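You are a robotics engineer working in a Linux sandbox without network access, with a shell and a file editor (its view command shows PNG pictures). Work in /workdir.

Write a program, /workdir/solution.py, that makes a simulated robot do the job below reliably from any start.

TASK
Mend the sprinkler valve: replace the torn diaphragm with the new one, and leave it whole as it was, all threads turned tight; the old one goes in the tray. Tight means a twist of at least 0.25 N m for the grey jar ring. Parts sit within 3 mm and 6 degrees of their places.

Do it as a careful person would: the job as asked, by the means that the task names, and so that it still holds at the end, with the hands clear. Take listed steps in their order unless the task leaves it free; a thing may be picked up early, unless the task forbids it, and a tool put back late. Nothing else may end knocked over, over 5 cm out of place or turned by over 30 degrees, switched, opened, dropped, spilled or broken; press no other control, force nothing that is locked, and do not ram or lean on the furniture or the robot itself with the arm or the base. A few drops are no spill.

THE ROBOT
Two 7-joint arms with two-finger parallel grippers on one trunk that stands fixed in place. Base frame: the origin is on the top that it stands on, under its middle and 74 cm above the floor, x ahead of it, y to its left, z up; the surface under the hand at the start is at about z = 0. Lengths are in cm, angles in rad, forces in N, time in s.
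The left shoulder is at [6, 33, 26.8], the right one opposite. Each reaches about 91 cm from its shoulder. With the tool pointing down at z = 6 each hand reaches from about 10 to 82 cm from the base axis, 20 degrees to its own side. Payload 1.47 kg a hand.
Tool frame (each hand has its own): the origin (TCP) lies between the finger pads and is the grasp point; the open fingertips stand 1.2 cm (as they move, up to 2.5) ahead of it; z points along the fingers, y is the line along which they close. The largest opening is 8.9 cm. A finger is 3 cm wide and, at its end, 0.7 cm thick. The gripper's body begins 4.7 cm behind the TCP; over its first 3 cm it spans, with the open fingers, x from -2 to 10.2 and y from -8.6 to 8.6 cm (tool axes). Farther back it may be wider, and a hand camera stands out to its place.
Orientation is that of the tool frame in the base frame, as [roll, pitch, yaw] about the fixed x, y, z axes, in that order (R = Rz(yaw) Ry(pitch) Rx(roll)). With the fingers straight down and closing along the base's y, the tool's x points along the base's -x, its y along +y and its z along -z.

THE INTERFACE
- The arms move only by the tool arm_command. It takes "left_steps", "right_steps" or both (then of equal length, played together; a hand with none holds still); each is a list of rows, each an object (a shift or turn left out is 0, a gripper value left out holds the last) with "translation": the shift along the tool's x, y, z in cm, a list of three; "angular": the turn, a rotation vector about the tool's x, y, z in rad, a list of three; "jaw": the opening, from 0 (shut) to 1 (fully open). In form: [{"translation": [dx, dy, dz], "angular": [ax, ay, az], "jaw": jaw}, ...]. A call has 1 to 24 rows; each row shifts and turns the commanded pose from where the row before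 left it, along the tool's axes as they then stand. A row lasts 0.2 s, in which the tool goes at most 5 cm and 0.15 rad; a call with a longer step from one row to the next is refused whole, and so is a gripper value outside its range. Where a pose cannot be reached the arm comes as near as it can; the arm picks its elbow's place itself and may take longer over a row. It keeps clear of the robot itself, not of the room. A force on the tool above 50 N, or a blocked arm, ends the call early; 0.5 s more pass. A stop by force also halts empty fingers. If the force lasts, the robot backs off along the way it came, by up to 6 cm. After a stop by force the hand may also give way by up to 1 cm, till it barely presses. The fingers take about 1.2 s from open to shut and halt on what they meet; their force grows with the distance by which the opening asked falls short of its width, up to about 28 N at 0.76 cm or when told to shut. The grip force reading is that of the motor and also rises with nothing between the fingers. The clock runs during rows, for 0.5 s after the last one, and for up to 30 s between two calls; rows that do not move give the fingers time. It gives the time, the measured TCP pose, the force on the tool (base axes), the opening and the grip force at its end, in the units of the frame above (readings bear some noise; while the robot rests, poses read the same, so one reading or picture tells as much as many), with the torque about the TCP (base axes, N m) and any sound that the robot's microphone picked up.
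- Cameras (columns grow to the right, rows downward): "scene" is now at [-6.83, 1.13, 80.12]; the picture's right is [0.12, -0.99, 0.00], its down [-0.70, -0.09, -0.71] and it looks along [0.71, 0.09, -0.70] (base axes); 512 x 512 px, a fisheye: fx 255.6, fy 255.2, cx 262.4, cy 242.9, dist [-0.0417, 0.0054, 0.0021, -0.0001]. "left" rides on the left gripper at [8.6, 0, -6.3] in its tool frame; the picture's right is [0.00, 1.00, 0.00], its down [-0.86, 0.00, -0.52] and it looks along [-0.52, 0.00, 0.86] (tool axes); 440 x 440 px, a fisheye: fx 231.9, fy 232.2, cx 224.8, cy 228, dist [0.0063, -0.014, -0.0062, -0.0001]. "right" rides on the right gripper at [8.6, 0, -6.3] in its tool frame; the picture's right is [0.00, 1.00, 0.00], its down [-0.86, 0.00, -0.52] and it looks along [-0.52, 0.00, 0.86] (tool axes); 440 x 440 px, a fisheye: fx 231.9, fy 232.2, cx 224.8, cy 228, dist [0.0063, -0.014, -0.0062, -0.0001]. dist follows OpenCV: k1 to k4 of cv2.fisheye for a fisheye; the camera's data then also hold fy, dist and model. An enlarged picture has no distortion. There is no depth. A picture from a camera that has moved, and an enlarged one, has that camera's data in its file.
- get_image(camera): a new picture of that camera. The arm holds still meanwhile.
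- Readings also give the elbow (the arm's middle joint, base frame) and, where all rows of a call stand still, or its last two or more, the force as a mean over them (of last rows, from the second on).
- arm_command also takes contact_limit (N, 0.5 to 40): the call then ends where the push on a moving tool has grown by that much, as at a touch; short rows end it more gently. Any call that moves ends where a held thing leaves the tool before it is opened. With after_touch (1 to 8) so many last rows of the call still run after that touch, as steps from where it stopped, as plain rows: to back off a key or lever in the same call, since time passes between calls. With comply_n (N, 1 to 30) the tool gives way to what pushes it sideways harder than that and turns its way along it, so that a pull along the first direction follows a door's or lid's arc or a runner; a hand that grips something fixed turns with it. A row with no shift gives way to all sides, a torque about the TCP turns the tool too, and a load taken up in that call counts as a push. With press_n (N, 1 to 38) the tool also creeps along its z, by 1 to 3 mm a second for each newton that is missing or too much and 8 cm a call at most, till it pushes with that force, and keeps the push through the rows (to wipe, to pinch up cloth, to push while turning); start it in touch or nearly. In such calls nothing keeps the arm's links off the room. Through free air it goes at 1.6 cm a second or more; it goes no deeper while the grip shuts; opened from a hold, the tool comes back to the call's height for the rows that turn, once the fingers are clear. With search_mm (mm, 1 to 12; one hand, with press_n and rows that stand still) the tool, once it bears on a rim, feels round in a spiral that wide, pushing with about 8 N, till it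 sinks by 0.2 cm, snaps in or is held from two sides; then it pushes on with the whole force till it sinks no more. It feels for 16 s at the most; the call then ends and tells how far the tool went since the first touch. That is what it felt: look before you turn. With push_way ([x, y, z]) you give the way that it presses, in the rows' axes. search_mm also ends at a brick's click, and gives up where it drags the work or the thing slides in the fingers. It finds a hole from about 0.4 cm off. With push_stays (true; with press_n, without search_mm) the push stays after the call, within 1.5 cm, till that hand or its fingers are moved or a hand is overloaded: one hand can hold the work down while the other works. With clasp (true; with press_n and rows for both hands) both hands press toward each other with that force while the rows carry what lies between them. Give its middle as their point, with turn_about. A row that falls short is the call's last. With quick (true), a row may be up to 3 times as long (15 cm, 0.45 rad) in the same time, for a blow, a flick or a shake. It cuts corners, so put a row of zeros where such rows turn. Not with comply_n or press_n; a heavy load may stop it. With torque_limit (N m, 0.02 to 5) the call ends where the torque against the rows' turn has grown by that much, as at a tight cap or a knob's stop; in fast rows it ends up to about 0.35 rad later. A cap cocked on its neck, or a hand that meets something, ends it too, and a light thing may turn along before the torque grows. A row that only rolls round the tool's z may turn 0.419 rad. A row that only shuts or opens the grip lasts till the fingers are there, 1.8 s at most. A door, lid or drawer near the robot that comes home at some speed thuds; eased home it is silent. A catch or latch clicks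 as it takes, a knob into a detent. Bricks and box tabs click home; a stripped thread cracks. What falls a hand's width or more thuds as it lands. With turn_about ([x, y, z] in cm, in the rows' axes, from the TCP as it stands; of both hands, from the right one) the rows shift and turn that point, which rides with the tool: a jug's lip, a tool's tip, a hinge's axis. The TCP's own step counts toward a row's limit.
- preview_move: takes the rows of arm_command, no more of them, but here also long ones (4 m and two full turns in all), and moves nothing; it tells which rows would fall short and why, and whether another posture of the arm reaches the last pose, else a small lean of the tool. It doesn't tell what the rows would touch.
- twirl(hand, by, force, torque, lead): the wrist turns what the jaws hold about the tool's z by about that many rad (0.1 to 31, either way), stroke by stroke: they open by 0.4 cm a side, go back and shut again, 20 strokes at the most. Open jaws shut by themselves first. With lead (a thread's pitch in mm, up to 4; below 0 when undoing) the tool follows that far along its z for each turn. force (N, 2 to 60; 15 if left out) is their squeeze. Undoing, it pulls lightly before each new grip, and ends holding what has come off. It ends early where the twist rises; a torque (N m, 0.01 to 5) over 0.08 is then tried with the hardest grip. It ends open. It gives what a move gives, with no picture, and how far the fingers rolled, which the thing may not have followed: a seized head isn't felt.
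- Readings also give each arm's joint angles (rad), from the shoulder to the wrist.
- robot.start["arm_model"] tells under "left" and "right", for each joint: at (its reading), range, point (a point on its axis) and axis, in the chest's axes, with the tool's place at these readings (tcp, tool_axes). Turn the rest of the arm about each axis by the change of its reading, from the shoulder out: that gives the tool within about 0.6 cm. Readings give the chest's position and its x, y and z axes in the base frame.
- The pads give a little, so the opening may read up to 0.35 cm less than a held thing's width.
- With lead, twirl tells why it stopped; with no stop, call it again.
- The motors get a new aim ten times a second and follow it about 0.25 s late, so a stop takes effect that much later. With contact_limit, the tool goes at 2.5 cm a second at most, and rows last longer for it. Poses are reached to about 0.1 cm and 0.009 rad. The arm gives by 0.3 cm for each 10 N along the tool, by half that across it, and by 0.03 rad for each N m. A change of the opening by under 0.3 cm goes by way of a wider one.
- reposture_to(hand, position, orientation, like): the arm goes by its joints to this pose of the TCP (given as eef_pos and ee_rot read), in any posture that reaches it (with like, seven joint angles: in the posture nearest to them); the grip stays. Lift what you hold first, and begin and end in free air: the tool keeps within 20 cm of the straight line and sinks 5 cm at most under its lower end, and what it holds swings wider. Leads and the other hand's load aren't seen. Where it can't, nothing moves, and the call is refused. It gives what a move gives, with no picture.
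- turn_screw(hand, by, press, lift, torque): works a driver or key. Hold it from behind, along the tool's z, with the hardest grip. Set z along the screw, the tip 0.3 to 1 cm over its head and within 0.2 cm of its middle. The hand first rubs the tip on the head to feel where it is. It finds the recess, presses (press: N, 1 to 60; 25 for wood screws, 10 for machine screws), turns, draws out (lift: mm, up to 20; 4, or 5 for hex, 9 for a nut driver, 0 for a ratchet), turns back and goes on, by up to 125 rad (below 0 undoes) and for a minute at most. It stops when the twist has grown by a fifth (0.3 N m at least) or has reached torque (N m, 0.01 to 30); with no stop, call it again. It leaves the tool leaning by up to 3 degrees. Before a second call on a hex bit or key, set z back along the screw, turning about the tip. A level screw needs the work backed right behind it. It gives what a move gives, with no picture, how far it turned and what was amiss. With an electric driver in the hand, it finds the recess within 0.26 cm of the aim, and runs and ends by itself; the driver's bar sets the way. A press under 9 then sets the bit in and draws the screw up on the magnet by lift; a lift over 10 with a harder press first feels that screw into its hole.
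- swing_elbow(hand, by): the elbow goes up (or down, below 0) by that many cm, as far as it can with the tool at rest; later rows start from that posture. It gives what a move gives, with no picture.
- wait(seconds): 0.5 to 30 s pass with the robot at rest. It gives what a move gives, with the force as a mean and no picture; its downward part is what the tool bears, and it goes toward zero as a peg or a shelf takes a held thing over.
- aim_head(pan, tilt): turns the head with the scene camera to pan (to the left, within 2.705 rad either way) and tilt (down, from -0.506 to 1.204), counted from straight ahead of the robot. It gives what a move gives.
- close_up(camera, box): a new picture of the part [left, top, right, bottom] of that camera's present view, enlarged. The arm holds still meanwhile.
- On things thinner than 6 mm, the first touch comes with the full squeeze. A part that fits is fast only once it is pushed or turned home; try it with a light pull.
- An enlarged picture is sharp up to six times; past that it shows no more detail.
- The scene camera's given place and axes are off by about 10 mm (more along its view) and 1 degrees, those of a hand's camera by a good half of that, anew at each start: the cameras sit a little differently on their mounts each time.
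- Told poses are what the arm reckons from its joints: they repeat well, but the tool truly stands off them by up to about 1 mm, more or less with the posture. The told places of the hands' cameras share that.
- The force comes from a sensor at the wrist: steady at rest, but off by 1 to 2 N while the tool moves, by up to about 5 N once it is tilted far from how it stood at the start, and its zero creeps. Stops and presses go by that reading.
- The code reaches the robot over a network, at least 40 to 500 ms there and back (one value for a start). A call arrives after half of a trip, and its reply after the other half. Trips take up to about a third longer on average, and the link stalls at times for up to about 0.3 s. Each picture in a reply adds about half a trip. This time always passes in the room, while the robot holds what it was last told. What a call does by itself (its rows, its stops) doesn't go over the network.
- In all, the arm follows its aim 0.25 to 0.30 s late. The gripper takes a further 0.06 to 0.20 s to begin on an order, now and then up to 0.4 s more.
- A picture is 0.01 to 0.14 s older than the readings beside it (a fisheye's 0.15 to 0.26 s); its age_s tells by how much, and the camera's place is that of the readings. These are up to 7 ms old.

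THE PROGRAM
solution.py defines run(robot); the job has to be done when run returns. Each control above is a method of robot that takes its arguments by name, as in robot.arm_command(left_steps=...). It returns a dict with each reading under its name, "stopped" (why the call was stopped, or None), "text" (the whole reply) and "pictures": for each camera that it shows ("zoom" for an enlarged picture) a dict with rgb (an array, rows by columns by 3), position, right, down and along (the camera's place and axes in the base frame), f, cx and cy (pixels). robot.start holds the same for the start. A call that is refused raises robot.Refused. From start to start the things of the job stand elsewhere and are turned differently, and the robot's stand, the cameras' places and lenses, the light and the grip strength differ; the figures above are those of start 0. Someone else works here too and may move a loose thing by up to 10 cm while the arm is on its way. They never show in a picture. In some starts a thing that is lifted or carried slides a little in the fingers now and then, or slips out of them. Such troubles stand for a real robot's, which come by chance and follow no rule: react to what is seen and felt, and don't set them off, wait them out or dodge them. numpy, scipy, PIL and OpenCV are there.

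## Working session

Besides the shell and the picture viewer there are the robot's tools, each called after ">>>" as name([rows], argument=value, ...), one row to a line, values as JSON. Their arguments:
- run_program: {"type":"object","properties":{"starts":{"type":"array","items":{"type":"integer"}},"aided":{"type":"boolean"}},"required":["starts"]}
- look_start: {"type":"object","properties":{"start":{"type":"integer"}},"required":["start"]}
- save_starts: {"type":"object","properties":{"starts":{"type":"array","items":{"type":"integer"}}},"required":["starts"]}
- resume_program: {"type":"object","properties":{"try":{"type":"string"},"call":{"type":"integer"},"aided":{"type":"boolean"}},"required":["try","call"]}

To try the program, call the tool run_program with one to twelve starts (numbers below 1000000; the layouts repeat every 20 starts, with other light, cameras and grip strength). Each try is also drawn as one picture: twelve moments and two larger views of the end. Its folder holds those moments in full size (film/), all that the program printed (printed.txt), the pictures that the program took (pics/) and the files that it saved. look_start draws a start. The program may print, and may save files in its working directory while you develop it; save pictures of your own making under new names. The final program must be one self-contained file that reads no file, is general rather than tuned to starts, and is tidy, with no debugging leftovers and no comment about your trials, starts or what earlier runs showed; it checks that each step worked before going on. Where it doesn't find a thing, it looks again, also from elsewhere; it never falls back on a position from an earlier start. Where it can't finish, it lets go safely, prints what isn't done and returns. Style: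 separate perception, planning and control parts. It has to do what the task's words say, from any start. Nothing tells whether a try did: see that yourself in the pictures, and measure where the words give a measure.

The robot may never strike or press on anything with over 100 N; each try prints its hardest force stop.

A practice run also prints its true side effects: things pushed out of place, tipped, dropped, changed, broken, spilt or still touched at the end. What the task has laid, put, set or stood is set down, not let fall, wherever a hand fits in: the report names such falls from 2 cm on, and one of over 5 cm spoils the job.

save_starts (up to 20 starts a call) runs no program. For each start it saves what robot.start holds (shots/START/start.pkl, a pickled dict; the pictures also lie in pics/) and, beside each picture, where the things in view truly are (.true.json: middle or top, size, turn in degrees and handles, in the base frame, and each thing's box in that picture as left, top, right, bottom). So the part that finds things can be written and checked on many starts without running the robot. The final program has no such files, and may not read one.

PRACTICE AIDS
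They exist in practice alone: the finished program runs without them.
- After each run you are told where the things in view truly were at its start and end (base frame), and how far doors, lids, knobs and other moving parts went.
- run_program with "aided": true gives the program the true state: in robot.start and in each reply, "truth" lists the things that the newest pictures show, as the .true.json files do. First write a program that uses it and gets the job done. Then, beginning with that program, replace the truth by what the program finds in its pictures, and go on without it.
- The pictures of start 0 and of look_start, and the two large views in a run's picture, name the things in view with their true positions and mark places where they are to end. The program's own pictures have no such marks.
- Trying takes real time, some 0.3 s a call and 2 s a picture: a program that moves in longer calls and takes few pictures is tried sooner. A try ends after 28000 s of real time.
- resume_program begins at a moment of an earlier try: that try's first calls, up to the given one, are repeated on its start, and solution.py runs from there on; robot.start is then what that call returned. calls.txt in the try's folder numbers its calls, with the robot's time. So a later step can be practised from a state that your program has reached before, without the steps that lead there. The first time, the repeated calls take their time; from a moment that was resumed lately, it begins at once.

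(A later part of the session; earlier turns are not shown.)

```bash
cd /workdir && cat src/c_planning.py
```

```text
# ======================================================================================
# Planning
# ======================================================================================

PLAY = 1.6          # how much wider than a part the fingers open
LAST_FALL = 1.2     # how far a part that is stood up may drop from tilted fingers

# width: the opening that holds the part; kind: whether the part is taken UPRIGHT,
# SLANTED so that tilting the hand stands it up, or ANYHOW to get it out of a corner.
Grasp = namedtuple('Grasp', 'tool width kind cost', defaults=[0.0])
UPRIGHT, SLANTED, ANYHOW = range(3)


def from_bracket(points):
    return np.linalg.norm(np.maximum(0, np.abs(points - BRACKET[0]) - BRACKET[1]), axis=-1)


class Obstacles:
    """Distances to what stands on the table, from a grid of heights, and to the mast's bracket that overhangs it."""

    def __init__(self, table, heights):
        self.table, self.heights = table, heights
        self.levels = np.unique(heights[heights > 0])
        self.distances = np.stack([cv2.distanceTransform((heights < level).astype(np.uint8), cv2.DIST_L2, 5)
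                                   for level in self.levels], -1) * table.CELL - table.CELL / 2

    def room(self, points):
        """The distance from each point to the nearest obstacle."""
        above = np.maximum(0, points[..., 2:] - self.levels)
        aside = np.maximum(0, self.distances[self.table.cells(points)])
        return np.minimum(np.hypot(aside, above).min(-1), from_bracket(points))

    def hide(self, points, eye):
        """Which points on the mat lie under or behind an obstacle for a camera at `eye`."""
        hidden = np.zeros(points.shape[:-1], bool)
        for z in np.arange(0.1, min(self.levels[-1], eye[2]), 0.5):
            passed = points + (eye - points) * z / eye[2]
            hidden |= (self.heights[self.table.cells(passed)] > z) | (from_bracket(passed) == 0)
        return hidden


class Table:
    """What is known of the table: the valve's board, the tray, the loose parts and other things."""
    CELL = 0.5
    POINTS = lattice(np.arange(-4, 66, CELL), np.arange(-48, 48, CELL), [0.0])[:, :, 0]
    CLUTTER_HEIGHT = 4.5
    CARD_SLOPE, CARD_HEIGHT = 2.1, 28.0

    def __init__(self):
        self.board = self.tray = None
        self.inside = [TORN, SPRING, BONNET, RING]
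        self.ring_foot = RING_HOME
        self.loose = {}     # the poses of parts that lie about
        self.lost = {}      # the last known places of parts that have to be looked for
        self.clutter = np.zeros(self.POINTS.shape[:2])
        self.bare = np.zeros(self.POINTS.shape[:2], bool)

    def cells(self, points):
        index = np.round((points[..., :2] - self.POINTS[0, 0, :2]) / self.CELL).astype(int)
        return tuple(np.clip(index[..., k], 0, self.POINTS.shape[k] - 1) for k in (0, 1))

    def distance_from(self, xy):
        return np.linalg.norm(self.POINTS[..., :2] - xy, axis=-1)

    def foot_of(self, part):
        """The height of a part's foot while it is in the valve."""
        return self.ring_foot if part is RING else part.seat

    def stack(self, without=None):
        """The valve's body with the parts that are in it."""
        layers = [(part.shape, self.foot_of(part)) for part in self.inside if part is not without]
        return Stack([(BODY_SHAPE, 0), *layers])

    def put_inside(self, part):
        self.lost.pop(part, None)
        self.inside.append(part)
        if part is RING:
            self.ring_foot = RING.seat

    def put_loose(self, part, pose):
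        self.lost.pop(part, None)
        self.loose[part] = pose

    def place_of(self, part):
        if part not in self.loose:
            raise Trouble(f'the {part.name} is not at hand')
        return self.loose[part]

    def lose(self, part, last_seen):
        self.loose.pop(part, None)
        self.inside = [other for other in self.inside if other is not part]
        self.lost[part] = frame([*last_seen[:2, 3], 0])

    def in_tray(self, point):
        return self.tray is not None and bool(inside_box(point, self.tray, TRAY))

    def on_valve(self, pose):
        return apart(pose, self.board) < 5 and pose[2, 3] > 5

    def allows(self, part, pose):
        """Whether a part can lie at a pose: not in the air, not sunk into anything, and not where another one is."""
        middle, hull = middle_of(part.shape, pose), transform(pose, part.shape.hull)
        lowest = PIPES[2] - 0.6 if inside_box(middle, self.board, PIPES, -0.9) else 0.0
        if apart(frame(middle), self.board) < 3:
            lowest = part.seat
        highest = self.obstacles().heights[self.cells(hull)].max()
        return (lowest - 0.9 < hull[:, 2].min() < highest + 1.0
                and all(np.linalg.norm(middle_of(other.shape, at) - middle) > 1.5 for other, at in self.loose.items()))

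    def floor(self, point):
        """The height of the level surface under a point."""
        return BOARD[2] if inside_box(point, self.board, BOARD) else TRAY_FLOOR * self.in_tray(point)

    def obstacles(self, without=None, clutter=True):
        heights = self.clutter * clutter

        def put(mask, height):
            heights[mask] = np.maximum(heights[mask], height)

        for x, radius, height in MAST:
            put(self.distance_from([x, 0]) < radius, height)
        for shoulder in SHOULDERS.values():
            put(self.distance_from(shoulder) < 9, 32)
        put(inside_box(self.POINTS, self.board, BOARD), BOARD[2])
        put(inside_box(self.POINTS, self.board, PIPES), PIPES[2])
        from_valve = self.distance_from(self.board[:2, 3])
        for shape, foot in self.stack(without).layers:
            for radius, z in shape.profile:
                put(from_valve < radius, foot + z)
        if self.tray is not None:
            outer, inner = (inside_box(self.POINTS, self.tray, TRAY, margin) for margin in (0.4, -0.7))
            put(outer & ~inner, TRAY[2])
        for part, pose in self.loose.items():
            if part is not without:
                hull = transform(pose, part.shape.hull)
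                corners = cv2.convexHull(np.stack(self.cells(hull)[::-1], 1).astype(np.int32))
                put(cv2.fillConvexPoly(np.zeros(heights.shape, np.uint8), corners, 1) > 0, round(hull[:, 2].max(), 1))
        return Obstacles(self, heights)

    def unexplained(self, view, points, colours, margin, clutter=True):
        """Which points on the mat show neither the mat nor something known."""
        known = self.obstacles(clutter=clutter).hide(points, view.camera[:3, 3])
        if self.tray is not None:
            known |= inside_box(points, self.tray, TRAY)
        cell = points[1, 0, 0] - points[0, 0, 0]
        return colours['shown'] & ~colours['mat'] & (ndimage.distance_transform_edt(~known) * cell > margin)

    def hiding_places(self, view, spot):
        """Points near a spot at which a lost part may lie: odd patches of a view, then the board and the tray."""
        points = patch_around(spot, 16, 0.2)
        odd = self.unexplained(view, points, view.colours(points), 0.5) & ~view.screened(points)
        places = [blob[:3, 3] for blob in blobs(points, ndimage.binary_closing(odd, iterations=2), 0.4, 70)]
        known = list(transform(self.board, lattice([-9, -3, 3, 9], [-4, 4], [BOARD[2]]).reshape(-1, 3)))
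        if self.tray is not None:
            known.append(transform(self.tray, [0, 0, TRAY_FLOOR]))
        known = [point for point in known if apart(frame(point), spot) < 14]
        return [point for some in (places, known) for point in sorted(some, key=lambda p: apart(frame(p), spot))[:5]]

    def survey(self, view):
        """Notes the bare mat and takes all else that the head camera shows for an obstacle."""
        colours = view.colours(self.POINTS)
        self.bare = colours['mat']
        robot = (self.POINTS[..., 0] < 15) & (np.abs(self.POINTS[..., 1]) < 6.5)
        for shoulder in SHOULDERS.values():
            robot |= self.distance_from(shoulder) < 14
        other = self.unexplained(view, self.POINTS, colours, 1.3, clutter=False) & ~robot
        other = ndimage.binary_opening(other, np.ones((2, 2)))
        self.clutter = other * self.CLUTTER_HEIGHT
        beyond = self.POINTS[..., 0] > self.board[0, 3] + 2
        labels, count = ndimage.label(ndimage.binary_opening(other & beyond, np.ones((9, 9))))
        for label in range(1, count + 1):
            self.add_card(labels == label)

    def add_card(self, silhouette):
        """Takes a large silhouette that runs out of the far side of the map for a card leaning back."""
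        if not silhouette[-6:].any():
            return
        corners = cv2.convexHull(np.argwhere(silhouette)[:, ::-1].astype(np.int32))
        card = cv2.fillConvexPoly(np.zeros(silhouette.shape, np.uint8), corners, 1) > 0
        heights = np.minimum(self.CARD_HEIGHT, np.ceil(1 + self.CARD_SLOPE * self.CELL * np.cumsum(card, 0))) * card
        self.clutter = np.maximum(self.clutter, ndimage.maximum_filter(heights, (1, 5)))

    def on_card(self, pose):
        return self.clutter[self.cells(pose[:3, 3])] > self.CLUTTER_HEIGHT

    def parking_spots(self, part):
        """Bare places for a part, the best first: roomy, near the valve and easy to reach."""
        room = self.obstacles(without=part).room(self.POINTS)
        room = np.minimum(room, ndimage.distance_transform_edt(self.bare) * self.CELL + 1) - part.shape.radius
        cramped = sum(np.maximum(0, least - self.distance_from(xy))
                      for xy, least in ((SHOULDERS['left'], 28), (SHOULDERS['right'], 28), ([0, 0], 20)))
        cost = 0.25 * self.distance_from(self.board[:2, 3]) - np.minimum(room, 5.0) + 0.6 * cramped
        cost[(room < 1.5) | (self.POINTS[..., 0] < 10)] = np.inf
        while np.isfinite(cost.min()):
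            spot = self.POINTS[np.unravel_index(cost.argmin(), cost.shape)]
            cost[self.distance_from(spot[:2]) < 4] = np.inf
            yield frame(spot)


def outward(side, pose):
    """The heading away from an arm's base, at which its wrist is in the middle of its range."""
    x, y = pose[:2, 3] - SHOULDERS[side]
    return np.arctan2(y, x)


def from_shoulder(side, point):
    return np.hypot(*(point[:2] - SHOULDERS[side]))


def wrist_of(tool):
    return transform(tool, [0, 0, -WRIST])


def opening_for(width):
    return min(MAX_GAP, width + PLAY)


def tool_over(place, heading, height):
    return frame(place[:3, 3] + [0, 0, height], downward(heading))


def tool_for(place, heading, shape, grip, tilt=None):
    """The tool pose that puts a held shape on a place: at a given tilt, else as upright as the hand can stand it.

    `grip` is the shape's pose in the tool frame.
    """
    axes = downward(heading, tilt or 0.0)
    if tilt is None:
        slant = np.arctan2(grip[0, 2], -grip[2, 2])
        axes = tipping(axes @ grip[:3, 2], turn(z=heading) @ turn(y=slant - np.clip(slant, *TILTS))[:, 2]) @ axes
    return resting(shape, axes @ grip[:3, :3], place[:3, 3]) @ inverse(grip)


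def headings_at(side, place):
    return outward(side, place) + np.linspace(-2.5, 2.5, 21)


def tool_cost(obstacles, side, tool, gap, target):
    """Low where the hand has room, also to shut, and its camera sees the target point; infinite where it can't be."""
    hand = np.vstack([Fingers(gap).underside(), Fingers(max(0.0, gap - PLAY)).underside()])
    room = obstacles.room(transform(tool, hand)).min()
    sight = obstacles.room(np.linspace(target, (tool @ NOMINAL_MOUNT)[:3, 3], 12)[2:]).min()
    twist = abs(wrap(heading_of(tool) - outward(side, tool)))
    cramped = is_tilted(tool) and from_shoulder(side, wrist_of(tool)) < 24
    if room < 0.2 or twist > 2.6 or cramped:
        return np.inf
    return 0.1 * twist ** 2 + 0.1 * twist - min(room, 2.0) - 0.5 * min(sight, 1.5)


def ranked(choices, costs):
    return [choices[k] for k in np.argsort(costs, kind='stable') if np.isfinite(costs[k])]


def rank_tools(obstacles, side, tools, gap, target):
    """The usable tool poses, the best first."""
    return ranked(tools, [tool_cost(obstacles, side, tool, gap, target) for tool in tools])


def plain_grasps(side, part, pose):
    """Grasps in line with a part that stands about upright; the fingers close level."""
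    for heading in headings_at(side, pose):
        axes = tipping([0, 0, 1], pose[:3, 2]) @ downward(heading)
        for aside in (0, -0.6, 0.6, -1.1, 1.1) if abs(axes[2, 1]) < 0.12 else ():
            tool = frame(transform(pose, [0, 0, part.grip]), axes) @ frame([aside, 0, 0])
            yield Grasp(tool, part.width, UPRIGHT, 2.5 * abs(aside))


def slanted_grasps(part, pose):
    """Grasps that pinch a toppled part by its belt so that tilting the hand stands it up."""
    shape, lean = part.shape, lean_of(pose)
    yaws = np.arange(0, 2 * np.pi, 0.3) if lean > 3 else [np.arctan2(pose[1, 2], pose[0, 2])]
    z, x, depth = lattice(np.linspace(*part.belt, 6), np.linspace(-1.2, 1.2, 13),
                          np.arange(0.25, 1.2, 0.1)).reshape(-1, 3).T

    def room_below(part_lean, hand_tilt):
        height = resting(shape, turn(y=part_lean), np.zeros(3))[2, 3] + z * np.cos(part_lean)
        return height - depth * np.cos(hand_tilt) - x * np.sin(hand_tilt) - 1.5 * abs(np.sin(hand_tilt))

    for way, tilt in lattice([1, -1], np.linspace(*TILTS, 9)).reshape(-1, 2):
        slant = way * lean + tilt
        last_tilt = np.clip(slant, *TILTS)
        last_lean = abs(slant - last_tilt)
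        fall = np.maximum(0, 0.2 - room_below(last_lean, last_tilt))
        hold = np.minimum(depth, 1.5 - np.abs(x))
        costs = 5 * max(0, last_lean - 0.1) + abs(tilt) + 0.3 * abs(last_tilt) + 0.5 * fall - 3 * np.minimum(hold, 0.6)
        costs[(room_below(lean, tilt) < 0.2) | (fall > LAST_FALL)] = np.inf
        k = costs.argmin()
        for yaw in yaws if np.isfinite(costs[k]) else []:
            axes = downward(yaw + np.pi * (way < 0), tilt)
            pinch = [x[k], 0, Fingers(2 * shape.radius).tip - depth[k]]
            yield Grasp(frame(transform(pose, [0, 0, z[k]]) - axes @ pinch, axes), 2 * shape.radius, SLANTED, costs[k])


def rough_grasps(part, pose):
    """Grasps that pinch a part anywhere; best square to its axis, near its middle and deep between the fingers."""
    hull = transform(pose, part.shape.hull)
    yaw = np.arctan2(pose[1, 2], pose[0, 2])
    for skew, tilt, aside, share in lattice(np.arange(12) * np.pi / 6, np.linspace(*TILTS, 7), [-1.15, 0, 1.15],
                                            [0.2, 0.5, 0.8]).reshape(-1, 4):
        axes = downward(yaw + skew, tilt)
        ends = frame(transform(pose, [0, 0, share * part.shape.height]) - aside * axes[:, 0], axes)
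        depth = min(0.6, (ends[2, 3] - 1.5 * abs(np.sin(tilt)) - hull[:, 2].min() - 0.2) / np.cos(tilt))
        x, y, z = transform(inverse(ends), hull).T
        y = y[(np.abs(x) < 1.7) & (z < depth + 0.2)]
        if depth > 0.2 and len(y) and np.ptp(y) + PLAY < MAX_GAP:
            tool = ends @ frame([0, (y.min() + y.max()) / 2, depth - Fingers(np.ptp(y)).tip])
            cost = 2 * abs(np.sin(2 * skew)) + abs(tilt) + 0.5 * abs(aside) + 2 * abs(share - 0.5) - 3 * depth
            yield Grasp(tool, np.ptp(y), ANYHOW, cost)


def rank_grasps(table, side, part, pose, rough):
    """The usable grasps of a loose part, the best first; rough ones if asked for or where no other has room."""
    if from_shoulder(side, pose[:3, 3]) > EASY_REACH and not rough:
        return []
    obstacles, top = table.obstacles(without=part), transform(pose, [0, 0, part.shape.height])

    def usable(grasps):
        return ranked(grasps, [grasp.cost + tool_cost(obstacles, side, grasp.tool, opening_for(grasp.width), top)
                               for grasp in grasps])

    proper = usable(list(slanted_grasps(part, pose) if lean_of(pose) > 0.35 else plain_grasps(side, part, pose)))
    return proper if (proper and not rough) or table.on_valve(pose) else usable(list(rough_grasps(part, pose)))


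def standoff(tool, rise):
    """Where the hand comes from to a pose: from above, but along its tilted fingers near the mast's bracket."""
    if is_tilted(tool) and apart(tool, frame()) < 13:
        return tool @ frame([0, 0, -1.5 * rise])
    return shifted(tool, z=rise)


def in_the_open(pose, distance):
    """A pose shifted toward the open middle of the table."""
    way = np.array([30.0, 0.0]) - pose[:2, 3]
    return shifted(pose, *distance * way / max(np.linalg.norm(way), 1e-6))


def straightened(tool):
    return frame(tool[:3, 3], downward(heading_of(tool))) if is_tilted(tool) else tool


def between(side, start, target, step, swing, twist=None):
    """Poses along a straight move, turning the way that keeps the wrist in its range.

    `twist` is about how far the wrist is turned from its middle at the start, where that is known.
    """
    first = outward(side, start) + (twist or 0.0)
    first += wrap(heading_of(start) - first)
    sweep = outward(side, target) + wrap(heading_of(target) - outward(side, target)) - first
    if abs(wrap(sweep)) < 0.3:
        sweep = wrap(sweep)
    rest = Rotation.from_matrix(start[:3, :3].T @ turn(z=-sweep) @ target[:3, :3]).as_rotvec()
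    shift = target[:3, 3] - start[:3, 3]
    count = max(1, int(np.ceil(max(np.linalg.norm(shift) / step, (abs(sweep) + np.linalg.norm(rest)) / swing))))
    return [frame(start[:3, 3] + shift * t, turn(z=sweep * t) @ start[:3, :3] @ turn(*rest * t))
            for t in np.arange(1, count + 1) / count]


def plan_route(obstacles, side, stops, body, height, clearance=6.5):
    """Waypoints up, across by way of some stops and down, at `height` or as much higher as leaves room for `body`."""
    swept = np.vstack([transform(at_height(pose, 0), body) for a, b in zip(stops, stops[1:])
                       for pose in [a, *between(side, a, b, 1.5, 0.2)]])
    height = max(height, clearance - swept[:, 2].min())
    wanted = min(1.6, obstacles.room(swept + [0, 0, max(height, 40)]).min())
    while obstacles.room(swept + [0, 0, height]).min() < wanted:
        height += 0.5
    return [at_height(stop, height) for stop in stops] + stops[-1:]


def plan_routes(obstacles, side, start, target, body):
    """Routes for `body` (points in the tool frame): a straight one, and others where the arm is short of room."""
    leaving, arriving = [start, straightened(start)], [straightened(target), target]
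    low, high = sorted([start[2, 3], target[2, 3]])
    yield plan_route(obstacles, side, leaving + arriving, body, high)
    awkward = start[0, 3] < 18 or from_shoulder(side, wrist_of(start)) > EASY_REACH
    if awkward or target[0, 3] < 18:
        across = between(side, leaving[1], arriving[0], 5, 0.5)
        detour = [shifted(across[len(across) // 2], x=10)]
        for by_way_of, height in ((detour, high), ([], low), (detour, low)):
            yield plan_route(obstacles, side, leaving + by_way_of + arriving, body, height)
    if awkward:
        way_out = plan_route(obstacles, side, [start, in_the_open(start, 8)], body, start[2, 3], clearance=1.5)[:2]
        yield way_out + plan_route(obstacles, side, [way_out[1], straightened(way_out[1]), *arriving], body, high)
```

```bash
cd /workdir && cat src/e_job.py | head -420
```

```text
# ======================================================================================
# The job
# ======================================================================================

STROKE = 3.0
TIGHT = 0.45        # N m
ATTEMPTS = 8        # at picking a part up
SETBACKS = 6        # that one step may suffer
BROKEN_FIT = (ValueError, cv2.error)    # what a fit raises on a picture that gives it nothing to go by

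Step = namedtuple('Step', 'name action essential', defaults=[True])


class Job:
    def __init__(self, robot):
        self.link = Link(robot)
        self.link.settle()
        self.arms = [Arm(self.link, 'left'), Arm(self.link, 'right')]
        self.table = Table()
        self.surveyed = self.binned = self.tight = self.checked = False

    # ---- getting about ----------------------------------------------------------------

    def rest(self, arm):
        """Takes an arm up and out to its own side."""
        aside = frame([40, arm.sign * 54, max(36.0, arm.aim[2, 3])], downward(arm.sign * 0.55))
        if not self.surveyed or self.travel([aside]) is None:
            with suppress(FellShort):
                arm.move(at_height(arm.aim, aside[2, 3]))
            arm.move(aside)

    def travel(self, tools, rise=0.0, tries=8):
        """Goes to `rise` over the first of the tool poses that is in reach and gives that pose, else None."""
        arm = self.arm
        obstacles = self.table.obstacles()
        remaining = list(tools)
        for _ in range(min(tries, len(remaining))):
            tool = remaining.pop(0)
            for route in plan_routes(obstacles, arm.side, arm.aim, standoff(tool, rise), arm.body()):
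                if arm.can_follow([*route, tool]):
                    try:
                        for stop in route:
                            arm.keep_elbow_up()
                            arm.move(stop)
                        return tool
                    except FellShort:
                        break
            remaining.sort(key=lambda other: np.trace(other[:3, :3].T @ tool[:3, :3]) > 2.85)
        return None

    def hover(self, place, height, shunned_eye=None):
        """Goes over or next to a place so that the camera sees it, not as from a given eye; tells whether it could."""
        arm, point = self.arm, place[:3, 3]
        for spot in (place, in_the_open(place, 7)):
            tools = [tool_over(spot, heading, height) for heading in headings_at(arm.side, spot)]
            tools = [tool for tool in tools if transform(inverse(tool), point)[0] > -4]
            if shunned_eye is not None:
                tools = [tool for tool in tools
                         if angle_between((tool @ NOMINAL_MOUNT)[:3, 3] - point, shunned_eye - point) > 0.45]
            if self.travel(rank_tools(self.table.obstacles(), arm.side, tools, arm.gap, point)) is not None:
                return True
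        return False

    def open_for(self, width):
        """Sets the empty fingers for a thing of that width; lifts them first if they would meet something."""
        arm = self.arm
        swept = np.vstack([Fingers(gap).underside() for gap in np.linspace(arm.gap, opening_for(width), 8)])
        if self.table.obstacles().room(transform(arm.aim, swept)).min() < 0.5:
            arm.move(standoff(arm.aim, 4))
        arm.set_gap(opening_for(width))

    def use(self, arm):
        """Changes to an arm, and calibrates its camera if that has not been done."""
        if arm is not self.arm:
            self.rest(self.arm)
            self.arm = arm
        if arm.valve is None:
            self.calibrate()

    def other_arm(self):
        return self.arms[self.arm is self.arms[0]]

    # ---- looking ----------------------------------------------------------------------

    def head_view(self, point, radius):
        camera = camera_pose(self.link.robot.get_image(camera='scene')['pictures']['scene'])
        picture = self.link.close_up('scene', transform(inverse(camera), point), radius)
        return View(picture, camera_pose(picture))

    def spot_valve(self):
        """Looks for the valve with the head camera; gives a wide view and the pose of the valve's board in it."""
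        for pan, tilt in ((0, 1.19), (0.4, 1.0), (-0.4, 1.0)):
            self.link.act('aim_head', pan=pan, tilt=tilt)
            wide = self.head_view([27, 0, 0], 50)
            for board in find_boards(wide, Table.POINTS):
                close = self.head_view(board[:3, 3] + [0, 0, 10], 8)
                valve = locate(close, self.table.stack(), [board], 3, FREE * 0.3)
                if valve.support > 0.58:
                    return wide, frame(valve.pose[:3, 3], board[:3, :3])
        raise Trouble('the valve was not found')

    def survey(self):
        """Finds the valve, the tray and the new diaphragm and maps the table."""
        table = self.table = Table()
        for arm in self.arms:
            self.rest(arm)
        wide, board = self.spot_valve()
        table.board = at_height(board, 0)
        table.clutter += 20 * (Table.POINTS[..., 0] > board[0, 3] + 14)
        self.use(self.arm)
        wide.camera = shifted(wide.camera, *(self.arm.valve - board)[:3, 3])
        table.board = frame(self.arm.valve[:3, 3], board[:3, :3])
        table.board = refine([wide], Plate(*BOARD), table.board, [1e-4] * 5 + [0.1]).pose
        tray = find_tray(wide, Table.POINTS)
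        table.tray = tray.pose if tray.support > 0.4 else None
        table.survey(wide)
        blue = blobs(Table.POINTS, wide.colours(Table.POINTS + [0, 0, 1.6])['blue'], 1, 16)
        blue = [pose for pose in blue if not table.on_card(pose)]
        if blue:
            table.loose[NEW] = min(blue, key=lambda pose: apart(pose, table.board))
            table.survey(wide)
        else:
            table.lose(NEW, table.board)
        self.surveyed = True

    def calibrate(self):
        """Looks at the valve from several sides to learn its place and the hand camera's."""
        arm, shape = self.arm, self.table.stack()
        calibration = Calibration(shape, frame(self.table.board[:3, 3]))
        arm.set_gap(MAX_GAP)
        poses = [(0, 12, 0), (0, 4, -1.9), (0, 4, 1.9), (5, 5, 0), (0, 2, 0), (0, 7, 1), (-4, 5, -1), (0, 9, -0.5)]
        for aside, rise, twist in poses:
            valve = calibration.valve()
            height = shape.height + (rise if calibration.views else max(rise, 9))
            if self.travel([tool_over(valve, outward(arm.side, valve) + twist, height) @ frame([0, aside, 0])]) is None:
                continue
            doubt = 2.0 if calibration.views else 4.5
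            calibration.add(arm.look(valve[:3, 3] + [0, 0, shape.height - 3], 3.2 + 0.8 * doubt), doubt)
            arm.mount = calibration.mount()
            self.table.board = frame(calibration.valve()[:3, 3], self.table.board[:3, :3])
            if len(calibration.views) >= 5 and np.median(calibration.finish()) > 0.5:
                arm.adopt(calibration)
                return
        raise Trouble(f'the {arm.side} camera could not be calibrated on the valve')

    def screens(self, part):
        return [(self.table.stack(without=part), self.arm.valve)]

    def seat_of(self, part):
        return shifted(self.arm.valve, z=part.seat)

    def look_at(self, part, pose, reach):
        shape = part.shape
        return self.arm.look(middle_of(shape, pose), max(shape.radius, shape.height / 2) + reach + 0.5)

    def sight(self, part, guess, reach, upright=None):
        """Looks for a part near a pose with the hand camera; gives its pose or None.

        `upright` tells that it stands level at the guessed height; it is taken from the guess if left out.
        """
        upright = lean_of(guess) < 1e-3 if upright is None else upright
        view = self.look_at(part, guess, reach)
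        found = locate(view, part.shape, [guess], reach, LEVEL if upright else FREE, self.screens(part))
        if not is_recognised([view], part, found, self.screens(part)):
            return None
        floor = self.table.floor(middle_of(part.shape, found.pose))
        return found.pose if upright else grounded(view, part.shape, found.pose, floor)

    def is_seated(self, part, foot):
        pose = self.sight(part, shifted(self.arm.valve, z=foot), 0.5, upright=False)
        return pose is not None and abs(pose[2, 3] - foot) < 0.3 and lean_of(pose) < 0.08

    def vantage_points(self, first):
        """Goes over a place and then over the rest of the table, giving a wide view from each."""
        spots = [frame([x, self.table.board[1, 3] + y, 0]) for x in (14, 36) for y in (-34, -16, 0, 16)]
        for spot in [first] + sorted(spots, key=lambda spot: apart(spot, first)):
            if self.hover(frame([max(spot[0, 3], 17), spot[1, 3], 0]), 24):
                yield spot, self.arm.look(spot[:3, 3], 19)

    def examine(self, part, point):
        """Looks at a point from two sides for a part that may lie in any way; gives its pose or None."""
        table, shape, screens = self.table, part.shape, self.screens(part)

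        def candidates(near, reach):
            view = self.look_at(part, frame(near), reach + 1)
            return view, [found for found in locate_tumbled(view, part, near, reach, screens)
                          if found.support > 0.9 * SEEN[part] and table.allows(part, found.pose)]

        far, first = candidates(point, 3.5)
        if not first:
            return None
        near = np.r_[middle_of(shape, max(first, key=lambda found: found.support).pose)[:2], point[2]]
        if not self.hover(frame(near), 10 + shape.height, far.camera[:3, 3]):
            return None
        close, second = candidates(near, 2.5)
        fits = ([triangulate(far, close, shape, found.pose, screens) for found in first]
                + [triangulate(close, far, shape, found.pose, screens) for found in second])
        for found in sorted(fits, key=lambda fit: -fit.support):
            if is_recognised([far, close], part, found, screens, expected=False) and table.allows(part, found.pose):
                return grounded(close, shape, found.pose, table.floor(middle_of(shape, found.pose)))
        return None

    def search(self, part):
        """Finds a lost part, be it in the valve, on it or anywhere on the table."""
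        table, last, seat = self.table, self.table.lost[part], self.seat_of(part)
        self.open_for(part.width)
        near_valve = apart(last, seat) < 7
        if near_valve and self.hover(seat, part.grip + 6) and self.is_seated(part, part.seat):
            table.put_inside(part)
            return
        for spot, view in self.vantage_points(last):
            for point in table.hiding_places(view, spot) + [seat[:3, 3]] * int(near_valve and apart(spot, seat) < 20):
                pose = self.examine(part, point)
                if pose is not None:
                    table.put_loose(part, pose)
                    return
        raise Trouble(f'the {part.name} was not found')

    def keep_track(self, part, reach):
        """Looks at a loose part again, and searches for it if it has gone; tells whether it was still there."""
        seen = self.sight(part, self.table.place_of(part), reach)
        if seen is None:
            self.table.lose(part, self.table.place_of(part))
            self.search(part)
        else:
            self.table.loose[part] = seen
        return seen is not None

    def find_tray(self):
        first = self.table.board if self.table.tray is None else self.table.tray
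        for spot, view in self.vantage_points(first):
            points = patch_around(spot, 20, 0.4)
            held = [] if self.arm.part is None else [(self.arm.part.shape, view.tool @ self.arm.grip)]
            tray = find_tray(view, points, view.screened(points, held))
            if tray.support > 0.55:
                self.table.tray = tray.pose
                return
        raise Trouble('the tray was not found')

    def check_grip(self):
        """Measures anew how the held part sits in the fingers."""
        arm = self.arm
        arm.settle()
        view = self.look_at(arm.part, arm.pose @ arm.grip, 0.7)
        found = track_held(view, arm.part.shape, view.tool @ arm.grip, self.screens(arm.part))
        if found.support > SEEN[arm.part]:
            arm.grip = inverse(view.tool) @ found.pose

    # ---- handling ---------------------------------------------------------------------

    def lower_onto(self, tool, force):
        """Feels its way down to a grasp; tells whether it got there."""
        return not self.arm.feel(tool, force, 0.4) or self.arm.pose[2, 3] < tool[2, 3] + 0.3

    def take(self, part, pose, grasp):
        """Shuts the fingers on a part; tells whether they hold it.

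        In a rough grasp the part may swing round, and so be held narrower than planned.
        """
        arm = self.arm
        arm.set_gap(max(part.squeeze, grasp.width - 0.7) if grasp.kind == SLANTED else part.squeeze)
        least = part.squeeze + 0.2 if grasp.kind == ANYHOW else grasp.width - 0.3
        if not least < arm.gap < grasp.width + 0.15:
            arm.set_gap(opening_for(grasp.width))
            return False
        seen = self.sight(part, pose, 0.5)
        arm.hold(part, pose if seen is None else seen, grasp.kind)
        return True

    def check_seat(self, part):
        """Lifts the open hand off a part in the valve and makes sure that the part is seated."""
        self.arm.move(shifted(self.arm.aim, z=4))
        if not self.is_seated(part, part.seat):
            self.table.lose(part, self.arm.valve)
            raise Trouble(f'the {part.name} is not seated')

    def take_from_valve(self, part):
        arm, seat = self.arm, self.seat_of(part)
        self.open_for(part.width)
        tools = [tool_over(seat, outward(arm.side, seat) + twist, part.grip) for twist in (0, 1, -1)]
        tool = self.travel(tools, rise=4)
        if tool is None:
            raise Trouble('the valve is out of reach')
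        if not (self.lower_onto(tool, 6) and self.take(part, seat, Grasp(tool, part.width, UPRIGHT))):
            self.check_seat(part)
            raise Trouble(f'the fingers did not get hold of the {part.name}')
        self.lift_out()

    def lift(self, rise):
        """Draws the held part straight up, or puts it back if it catches; tells whether it came free."""
        arm, start = self.arm, self.arm.aim
        if not arm.feel(shifted(start, z=rise), 8, 0.4):
            return True
        arm.feel(shifted(start, z=-0.5), 12)
        arm.release()
        return False

    def lift_out(self):
        """Lifts the held part till it is clear of the valve."""
        arm, part = self.arm, self.arm.part
        self.table.inside.remove(part)
        if not self.lift(self.table.stack().height + 1.0 - (arm.aim @ arm.grip)[2, 3]):
            self.table.put_inside(part)
            raise Trouble(f'the {part.name} caught on the valve')

    def reach_for(self, part, failed, rough):
        """Goes over the best grasp of a loose part that is in reach and gives it, else None.

        Headings like those that have `failed` come last, as do those from which the bonnet can't be turned back.
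        """
        arm, pose = self.arm, self.table.place_of(part)
        shunned = failed + [outward(arm.side, arm.valve) + yaw_of(pose) + np.pi] * (part is BONNET)
        grasps = rank_grasps(self.table, arm.side, part, pose, rough)
        grasps.sort(key=lambda grasp: sum(abs(wrap(heading_of(grasp.tool) - heading)) < 0.6 for heading in shunned))
        if not grasps:
            return None
        widths = [grasp.width for grasp in grasps]
        self.open_for(min(widths))
        tool = self.travel([grasp.tool for grasp in grasps], rise=6)
        chosen = next((grasp for grasp in grasps if grasp.tool is tool), None)
        if chosen is not None and chosen.width > min(widths):
            arm.set_gap(opening_for(chosen.width))
        return chosen

    def pick_up(self, part):
        """Takes a loose part with the arm that reaches it; roughly if neither reaches a proper grasp."""
        table, shape, failed, out_of_reach = self.table, part.shape, [], Counter()
        for _ in range(ATTEMPTS):
            arm, pose = self.arm, table.place_of(part)
            grasp = self.reach_for(part, failed, rough=out_of_reach[arm] > 0)
            if grasp is None:
                out_of_reach[arm] += 1
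                if out_of_reach[self.other_arm()] > 1:
                    break
                if out_of_reach[self.other_arm()] < out_of_reach[arm]:
                    self.use(self.other_arm())
                continue
            if not self.keep_track(part, 2.0):
                failed.append(heading_of(grasp.tool))
                continue
            seen = table.place_of(part)
            if not are_alike(shape, seen, pose, 0.8):
                continue
            tool = shifted(grasp.tool, *(middle_of(shape, seen) - middle_of(shape, pose)))
            arm.move(standoff(tool, 6))
            if self.lower_onto(tool, 5):
                pose = self.sight(part, seen, 1.0)
                if pose is None and grasp.kind != UPRIGHT:
                    pose = seen
                in_place = pose is not None and are_alike(shape, pose, seen, 0.4)
                if in_place and self.take(part, pose, grasp) and self.lift(1.5):
                    del table.loose[part]
                    arm.move(standoff(arm.aim, 4.5))
                    return
            failed.append(heading_of(tool))
            arm.move(standoff(tool, 6))
        table.lose(part, table.place_of(part))
        raise Trouble(f'the {part.name} could not be picked up')

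    def set_down(self, place, slack):
        """Stands the held part on a place; tells whether it met the surface there, at most `slack` too high."""
        arm, part = self.arm, self.arm.part
        tools = rank_tools(self.table.obstacles(), arm.side,
                           [arm.tool_for(place, heading) for heading in headings_at(arm.side, place)],
                           opening_for(arm.grasp.width), place[:3, 3] + [0, 0, part.shape.height])
        tool = self.travel(tools, rise=6.5, tries=4)
        if tool is None:
            return False
        self.check_grip()
        tool = arm.tool_for(place, heading_of(tool))
        arm.move(shifted(tool, z=6.5))
        touched = arm.feel(shifted(tool, z=1.0), 5, 0.4) or arm.feel(shifted(tool, z=-0.8), 2.5)
        hand_sunk = max(0.0, place[2, 3] - transform(tool, Fingers(arm.gap).underside())[:, 2].min())
        if not touched or arm.pose[2, 3] > tool[2, 3] + hand_sunk + slack:
            arm.move(shifted(tool, z=6.5))
            return False
        stood = arm.pose @ arm.grip
        self.table.loose[part] = frame([*stood[:2, 3], place[2, 3]], turn(z=yaw_of(stood)))
        arm.release()
        arm.move(shifted(arm.aim, z=5))
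        self.keep_track(part, 1.0)
        return True

    def park(self):
        part = self.arm.part
        for attempt, spot in zip(range(10), self.table.parking_spots(part)):
            if self.set_down(spot, min(0.3 + 0.3 * attempt, 1.2)):
                return
        raise Trouble(f'no place was found for the {part.name}')

    def fetch(self, part):
        """Sees to it that the hand holds that part upright, or nothing; a toppled part is stood up first."""
        for _ in range(ATTEMPTS):
            if self.arm.part is not None and (self.arm.part is not part or self.arm.grasp.kind != UPRIGHT):
                self.park()
            if self.arm.part is part:
                return
            self.pick_up(part)
        raise Trouble(f'the {part.name} could not be stood up')

    def insert(self):
        """Lowers the held part onto its seat in the valve; the bonnet is turned as it was at first."""
        arm, part = self.arm, self.arm.part
        seat = self.seat_of(part)
        clear = self.table.stack().height + SLIDE + 1.0 - part.seat
        middle = outward(arm.side, seat)
        as_it_was = np.clip(wrap(heading_of(arm.aim) - yaw_of(arm.aim @ arm.grip) - middle), -2.55, 2.55)
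        twists = [as_it_was] * (part is BONNET) + [0, 1, -1]
        tool = self.travel([arm.tool_for(seat, middle + twist) for twist in twists], rise=clear)
        if tool is None:
            raise Trouble('the valve is out of reach')

        def over_seat(height):
            return shifted(arm.tool_for(seat, heading_of(tool)), z=height)

        def gap_to_seat():
            return (arm.pose @ arm.grip)[2, 3] - part.seat

        self.check_grip()
```

```bash
cd /workdir && cat src/e_job.py | tail -n +420; cat src/d_control.py
```

```text
        self.check_grip()
        arm.move(over_seat(clear))
        for attempt in range(4):
            arm.feel(over_seat(part.entry + 0.5), 4, 0.4)
            self.check_grip()
            arm.move(over_seat(part.entry + 0.5))
            arm.line_up(seat)
            arm.feel(shifted(arm.aim, z=-part.entry - 0.7), 2.5)
            if gap_to_seat() > 0.25:
                arm.press(6, **({'comply_n': 1} if attempt < 2 else {'search_mm': 3}))
            if gap_to_seat() <= 0.25:
                return
            arm.move(shifted(arm.aim, z=part.entry + 0.5 - gap_to_seat()))
        self.park()
        raise Trouble(f'the {part.name} did not go in')

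    # ---- the ring's thread ------------------------------------------------------------

    def grip_ring(self, twist):
        """Takes the ring on the valve, with the wrist turned by `twist`."""
        arm = self.arm
        arm.set_gap(opening_for(RING.width))
        height = self.table.ring_foot + RING.grip
        tool = tool_over(arm.valve, outward(arm.side, arm.valve) + twist, height)
        if apart(arm.aim, tool) < 0.6 and abs(arm.aim[2, 3] - height) < 1.2:
            arm.move(tool_over(arm.valve, heading_of(arm.aim), height))
            arm.roll(wrap(heading_of(arm.aim) - outward(arm.side, arm.valve)) - twist)
        elif self.travel([tool], rise=6) is None or not self.lower_onto(tool, 6):
            raise Trouble('the fingers did not get down to the ring')
        arm.set_gap(RING.squeeze)
        if abs(arm.gap - RING.width) > 0.3:
            arm.set_gap(opening_for(RING.width))
            raise Trouble('the fingers did not get hold of the ring')

    def turn_ring(self, angle, **options):
        """Gives the ring one stroke; tells whether that was stopped."""
        self.grip_ring(angle / 2)
        stopped = self.arm.roll(angle, rate=0.3, lead=PITCH, **options)
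        self.table.ring_foot = np.clip(self.table.ring_foot - PITCH * angle / (2 * np.pi), RING_HOME, RING.seat)
        return stopped

    def unscrew_ring(self):
        arm = self.arm
        for _ in range(16):
            self.turn_ring(-STROKE)
            if not arm.feel(shifted(arm.aim, z=0.6), 5):
                arm.hold(RING, frame(transform(arm.pose, [0, 0, RING.grip])))
                self.lift_out()
                return
        raise Trouble('the ring did not come off')

    def let_go_of_ring(self):
        self.arm.set_gap(opening_for(RING.width))
        self.arm.move(shifted(self.arm.aim, z=4))

    def tighten_ring(self):
        """Screws the ring down, makes sure that it is home and not cocked, and only then turns it tight."""
        arm = self.arm
        for _ in range(12):
            if self.turn_ring(STROKE, torque_limit=0.12):
                break
        self.let_go_of_ring()
        if not self.is_seated(RING, RING_HOME):
            self.unscrew_ring()
            raise Trouble('the ring did not go down on its thread')
        self.table.ring_foot = RING_HOME
        self.grip_ring(STROKE / 2)
        reply = self.link.act('twirl', hand=arm.side, by=4, force=30, torque=TIGHT, lead=10 * PITCH)
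        arm.aim = arm.pose
        self.let_go_of_ring()
        if 'rose to the torque' not in reply['text'] or not self.is_seated(RING, RING_HOME):
            raise Trouble('the ring is not tight')
        self.tight = True

    # ---- the steps --------------------------------------------------------------------

    def take_out(self, part):
        self.fetch(None)
        if part is RING:
            self.unscrew_ring()
        else:
            self.take_from_valve(part)

    def discard(self):
        if self.is_binned():
            self.check_tray()
            return
        self.fetch(TORN)
        for attempt in range(4):
            self.find_tray()
            if self.set_down(frame([*self.table.tray[:2, 3], TRAY_FLOOR]), 0.3 + 0.3 * attempt):
                self.check_tray()
                return
        raise Trouble('the tray could not be reached')

    def is_binned(self):
        pose = self.table.loose.get(TORN)
        return pose is not None and self.table.in_tray(middle_of(TORN.shape, pose)) and bottom_of(TORN.shape, pose) < 1

    def check_tray(self):
        """Makes sure that the torn diaphragm lies in the tray."""
        self.binned = False
        self.find_tray()
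        self.keep_track(TORN, 1.0)
        if not self.is_binned():
            raise Trouble('the torn diaphragm is not in the tray')
        self.binned, self.checked = True, self.tight

    def install(self, part):
        self.fetch(part)
        self.insert()
        self.arm.release()
        self.table.put_inside(part)
        self.check_seat(part)

    def remaining(self):
        """The steps that are still to be done, in their order."""
        table, steps = self.table, []
        if not self.surveyed:
            steps.append(Step('find the valve', self.survey))
        steps += [Step(f'find the {part.name}', partial(self.search, part), part is not TORN) for part in table.lost]
        steps += [Step(f'lift the {part.name} off the valve', partial(self.fetch, part))
                  for part, pose in table.loose.items() if table.on_valve(pose)]
        if TORN in table.inside:
            steps += [Step(f'take out the {part.name}', partial(self.take_out, part)) for part in table.inside[::-1]]
        if not self.binned:
            steps.append(Step('put the torn diaphragm in the tray', self.discard, False))
        steps += [Step(f'put in the {part.name}', partial(self.install, part))
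                  for part in (NEW, SPRING, BONNET, RING) if TORN in table.inside or part not in table.inside]
        if not self.tight:
            steps.append(Step('tighten the ring', self.tighten_ring))
        if self.binned and not self.checked:
            steps.append(Step('check the tray', self.check_tray, False))
        return steps

    def work(self):
        """Goes through the steps till none is left or one that the rest depend on has failed too often.

        The other arm takes over at every second setback of a step.
        """
        setbacks, stuck = Counter(), False
        while True:
            steps = [step for step in self.remaining() if step.essential or setbacks[step.name] < SETBACKS]
            if not steps or setbacks[steps[0].name] >= SETBACKS:
                return
            step = steps[0]
            try:
                if stuck:
                    stuck = False
                    self.fetch(None)
                    self.use(self.other_arm())
                else:
                    step.action()
            except (Trouble, *BROKEN_FIT) as trouble:
                print(f'{step.name}: {trouble}')
                setbacks[step.name] += 1
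                if isinstance(trouble, Dropped):
                    self.table.lose(trouble.part, trouble.place)
                else:
                    stuck = self.surveyed and setbacks[step.name] % 2 == 0

    def let_go(self):
        """Lowers a part that is still held onto whatever is below."""
        if self.arm.part is not None:
            self.arm.feel(at_height(self.arm.aim, 2), 4, 0.4)
            self.arm.release()

    def finish(self):
        """Puts down what is still held and takes the hand clear."""
        for action in (partial(self.fetch, None), self.let_go, partial(self.rest, self.arm)):
            try:
                action()
            except (Trouble, *BROKEN_FIT) as trouble:
                print(trouble)


def run(robot):
    job = Job(robot)
    try:
        job.work()
    finally:
        job.finish()
    undone = [step.name for step in job.remaining()]
    print('Not done: ' + '; '.join(undone) if undone else 'The valve is mended and the torn diaphragm is in the tray.')
# ======================================================================================
# Control
# ======================================================================================

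LOW_ELBOW = 45.0


class FellShort(Trouble):
    """The arm could not get to a pose."""


class Dropped(Trouble):
    """The held part has left the fingers."""

    def __init__(self, part, place):
        super().__init__(f'the {part.name} slipped out of the fingers')
        self.part, self.place = part, place


class Link:
    """The robot, with its latest readings."""

    def __init__(self, robot):
        self.robot, self.readings, self.settled = robot, robot.start, False

    def act(self, control, **arguments):
        try:
            self.readings = getattr(self.robot, control)(**arguments)
        except self.robot.Refused as refusal:
            raise Trouble(f'{control} was refused: {refusal}')
        self.settled = False
        return self.readings

    def settle(self):
        if not self.settled:
            self.act('wait', seconds=0.8)
            self.settled = True

    def close_up(self, camera, local, radius):
        """An enlarged picture of the ball of that radius round a point given in the camera's frame."""
        lens = self.robot.start['pictures'][camera]
        size = lens['rgb'].shape[0]
        aside = max(np.hypot(*local[:2]), 1e-6)
        middle = [lens['cx'], lens['cy']] + lens['f'] * np.arctan2(aside, local[2]) * local[:2] / aside
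        half = np.clip(lens['f'] * np.arctan(radius / np.linalg.norm(local)), size / 12, size / 2.8)
        u, v = np.clip(middle, half, size - half)
        self.settle()
        box = [int(u - half), int(v - half), int(u + half), int(v + half)]
        return self.robot.close_up(camera=camera, box=box)['pictures']['zoom']


class Arm:
    """One arm with its gripper and its camera."""

    def __init__(self, link, side):
        self.link, self.side = link, side
        self.sign = 1 if side == 'left' else -1
        self.mount = NOMINAL_MOUNT
        self.told_mount = NOMINAL_MOUNT
        self.looks = []             # pairs of the tool's reading and the camera's pose as told
        self.offset = np.zeros(3)   # of the tool's place as the camera's data give it, from its reading
        self.valve = None           # the valve's axis as this arm sees it, once its camera is calibrated
        self.part = None            # what it holds
        self.grip = None            # that part's pose in the tool frame
        self.grasp = None           # how it was taken
        self.caution = {}           # options for all further moves, once something unseen has been met
        self.aim = self.pose

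    def reading(self, name):
        return self.link.readings[f'{self.side}_{name}']

    @property
    def told_pose(self):
        return frame(self.reading('eef_pos'), Rotation.from_euler('xyz', self.reading('ee_rot')).as_matrix())

    @property
    def pose(self):
        return shifted(self.told_pose, *self.offset)

    @property
    def gap(self):
        return self.reading('finger_gap')

    @property
    def twist(self):
        return self.sign * self.reading('joint angles')[6]

    def body(self):
        """Points on the hand and on what it holds, also should that slide, in the tool frame."""
        points = Fingers(self.gap).underside()
        if self.part is None:
            return points
        held = transform(self.grip, self.part.shape.hull[::3])
        return np.vstack([points, held, held + [0, 0, SLIDE]])

    def settle(self):
        """Lets the arm come to rest, and reckons further moves from where it really is."""
        self.link.settle()
        self.aim = self.pose
        self.check_hold()

    def check_hold(self):
        if self.part is not None and self.gap < self.grasp.width - 0.28:
            part, self.part = self.part, None
            raise Dropped(part, self.pose)

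    def hold(self, part, pose, kind=UPRIGHT):
        """Notes that the fingers now hold a part that has the given pose."""
        self.part, self.grip, self.grasp = part, inverse(self.pose) @ pose, Grasp(self.pose, self.gap, kind)

    def tool_for(self, place, heading):
        tilt = np.arcsin(self.grasp.tool[2, 0]) if self.grasp.kind == ANYHOW else None
        return tool_for(place, heading, self.part.shape, self.grip, tilt)

    def look(self, point, radius):
        self.settle()
        picture = self.link.close_up(self.side, transform(inverse(self.pose @ self.mount), point), radius)
        self.looks.append((self.told_pose, camera_pose(picture)))
        self.reconcile()
        tool = camera_pose(picture) @ inverse(self.told_mount)
        return View(picture, tool @ self.mount, tool, self.gap)

    def reconcile(self):
        """Brings the tool's readings into line with the camera's data, which are steadier."""
        self.offset = np.mean([(camera @ inverse(self.told_mount) - tool)[:3, 3] for tool, camera in self.looks], 0)
        self.aim = self.pose

    def adopt(self, calibration):
        """Takes over a finished calibration of the camera."""
        self.told_mount = mount_as_told(self.looks)
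        self.mount = self.told_mount @ inverse(NOMINAL_MOUNT) @ calibration.mount()
        self.valve = calibration.valve()
        self.reconcile()

    @staticmethod
    def rows(start, poses):
        steps = [inverse(a) @ b for a, b in zip([start, *poses], poses)]
        return [{'translation': step[:3, 3].tolist(),
                 'angular': Rotation.from_matrix(step[:3, :3]).as_rotvec().tolist()} for step in steps]

    def can_follow(self, route):
        poses = [self.aim]
        for stop in route:
            if not np.allclose(stop, poses[-1], atol=0.003):
                unturned = abs(wrap(heading_of(poses[-1]) - heading_of(self.aim))) < 0.01
                poses += between(self.side, poses[-1], stop, 9.0, 0.6, self.twist if unturned else None)
        if len(poses) == 1:
            return True
        if len(poses) > 25:
            poses = [poses[k] for k in np.linspace(0, len(poses) - 1, 25).round().astype(int)]
        try:
            preview = self.link.robot.preview_move(**{f'{self.side}_steps': self.rows(poses[0], poses[1:])})
        except self.link.robot.Refused:
            return False
        return 'fall short' not in preview['text']

    def command(self, rows, **options):
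        """Sends rows and checks that a held part is still there; tells whether the call was stopped."""
        reply = self.link.act('arm_command', **{f'{self.side}_steps': rows}, **options)
        short = 'out of reach' in reply['text']
        if reply['stopped'] or short:
            self.aim = self.pose
        self.check_hold()
        if short:
            raise FellShort(f'the {self.side} arm fell short')
        return bool(reply['stopped'])

    def follow(self, poses, **options):
        for k in range(0, len(poses), 24):
            rows = self.rows(self.aim, poses[k:k + 24])
            self.aim = poses[k:k + 24][-1]
            if self.command(rows, **options):
                return True
        return False

    def feel(self, target, force, step=0.15):
        """Moves straight toward a pose till something pushes back; tells whether it did."""
        return self.follow(between(self.side, self.aim, target, step, 0.05, self.twist), contact_limit=force)

    def move(self, target):
        """Moves straight to a pose through free air."""
        if np.allclose(target, self.aim, atol=0.003):
            return
        step = 4.0 if self.part is None else 2.5
        if self.follow(between(self.side, self.aim, target, step, 0.14, self.twist), **self.caution):
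            self.caution = {'contact_limit': 15}
            raise Trouble(f'the {self.side} arm was stopped on its way')

    def keep_elbow_up(self):
        """Swings the elbow back up if it has sunk, which would bring the forearm near the table."""
        if self.reading('elbow')[2] < LOW_ELBOW:
            self.link.act('swing_elbow', hand=self.side, by=15)
            self.check_hold()

    def roll(self, angle, rate=0.41, lead=0.0, **options):
        """Turns about the tool's z, following a thread of the given pitch."""
        turns = np.linspace(0, angle, int(np.ceil(abs(angle) / rate)) + 1)[1:]
        return self.follow([self.aim @ frame([0, 0, lead * a / (2 * np.pi)], turn(z=a)) for a in turns], **options)

    def set_gap(self, gap):
        self.command([{'jaw': min(1.0, gap / MAX_GAP)}])

    def release(self):
        self.part = None
        self.set_gap(opening_for(self.grasp.width))

    def line_up(self, place):
        """Brings the foot of the held part over a place as closely as the arm can."""
        for _ in range(5):
            self.settle()
            error = (place - self.pose @ self.grip)[:2, 3]
            if np.hypot(*error) < 0.05:
                break
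            self.move(shifted(self.aim, *0.8 * error))

    def press(self, force, **options):
        """Pushes along the tool's z with the given force."""
        self.command([{'translation': [0, 0, 0]}] * 10, press_n=force, **options)
        self.aim = self.pose
```

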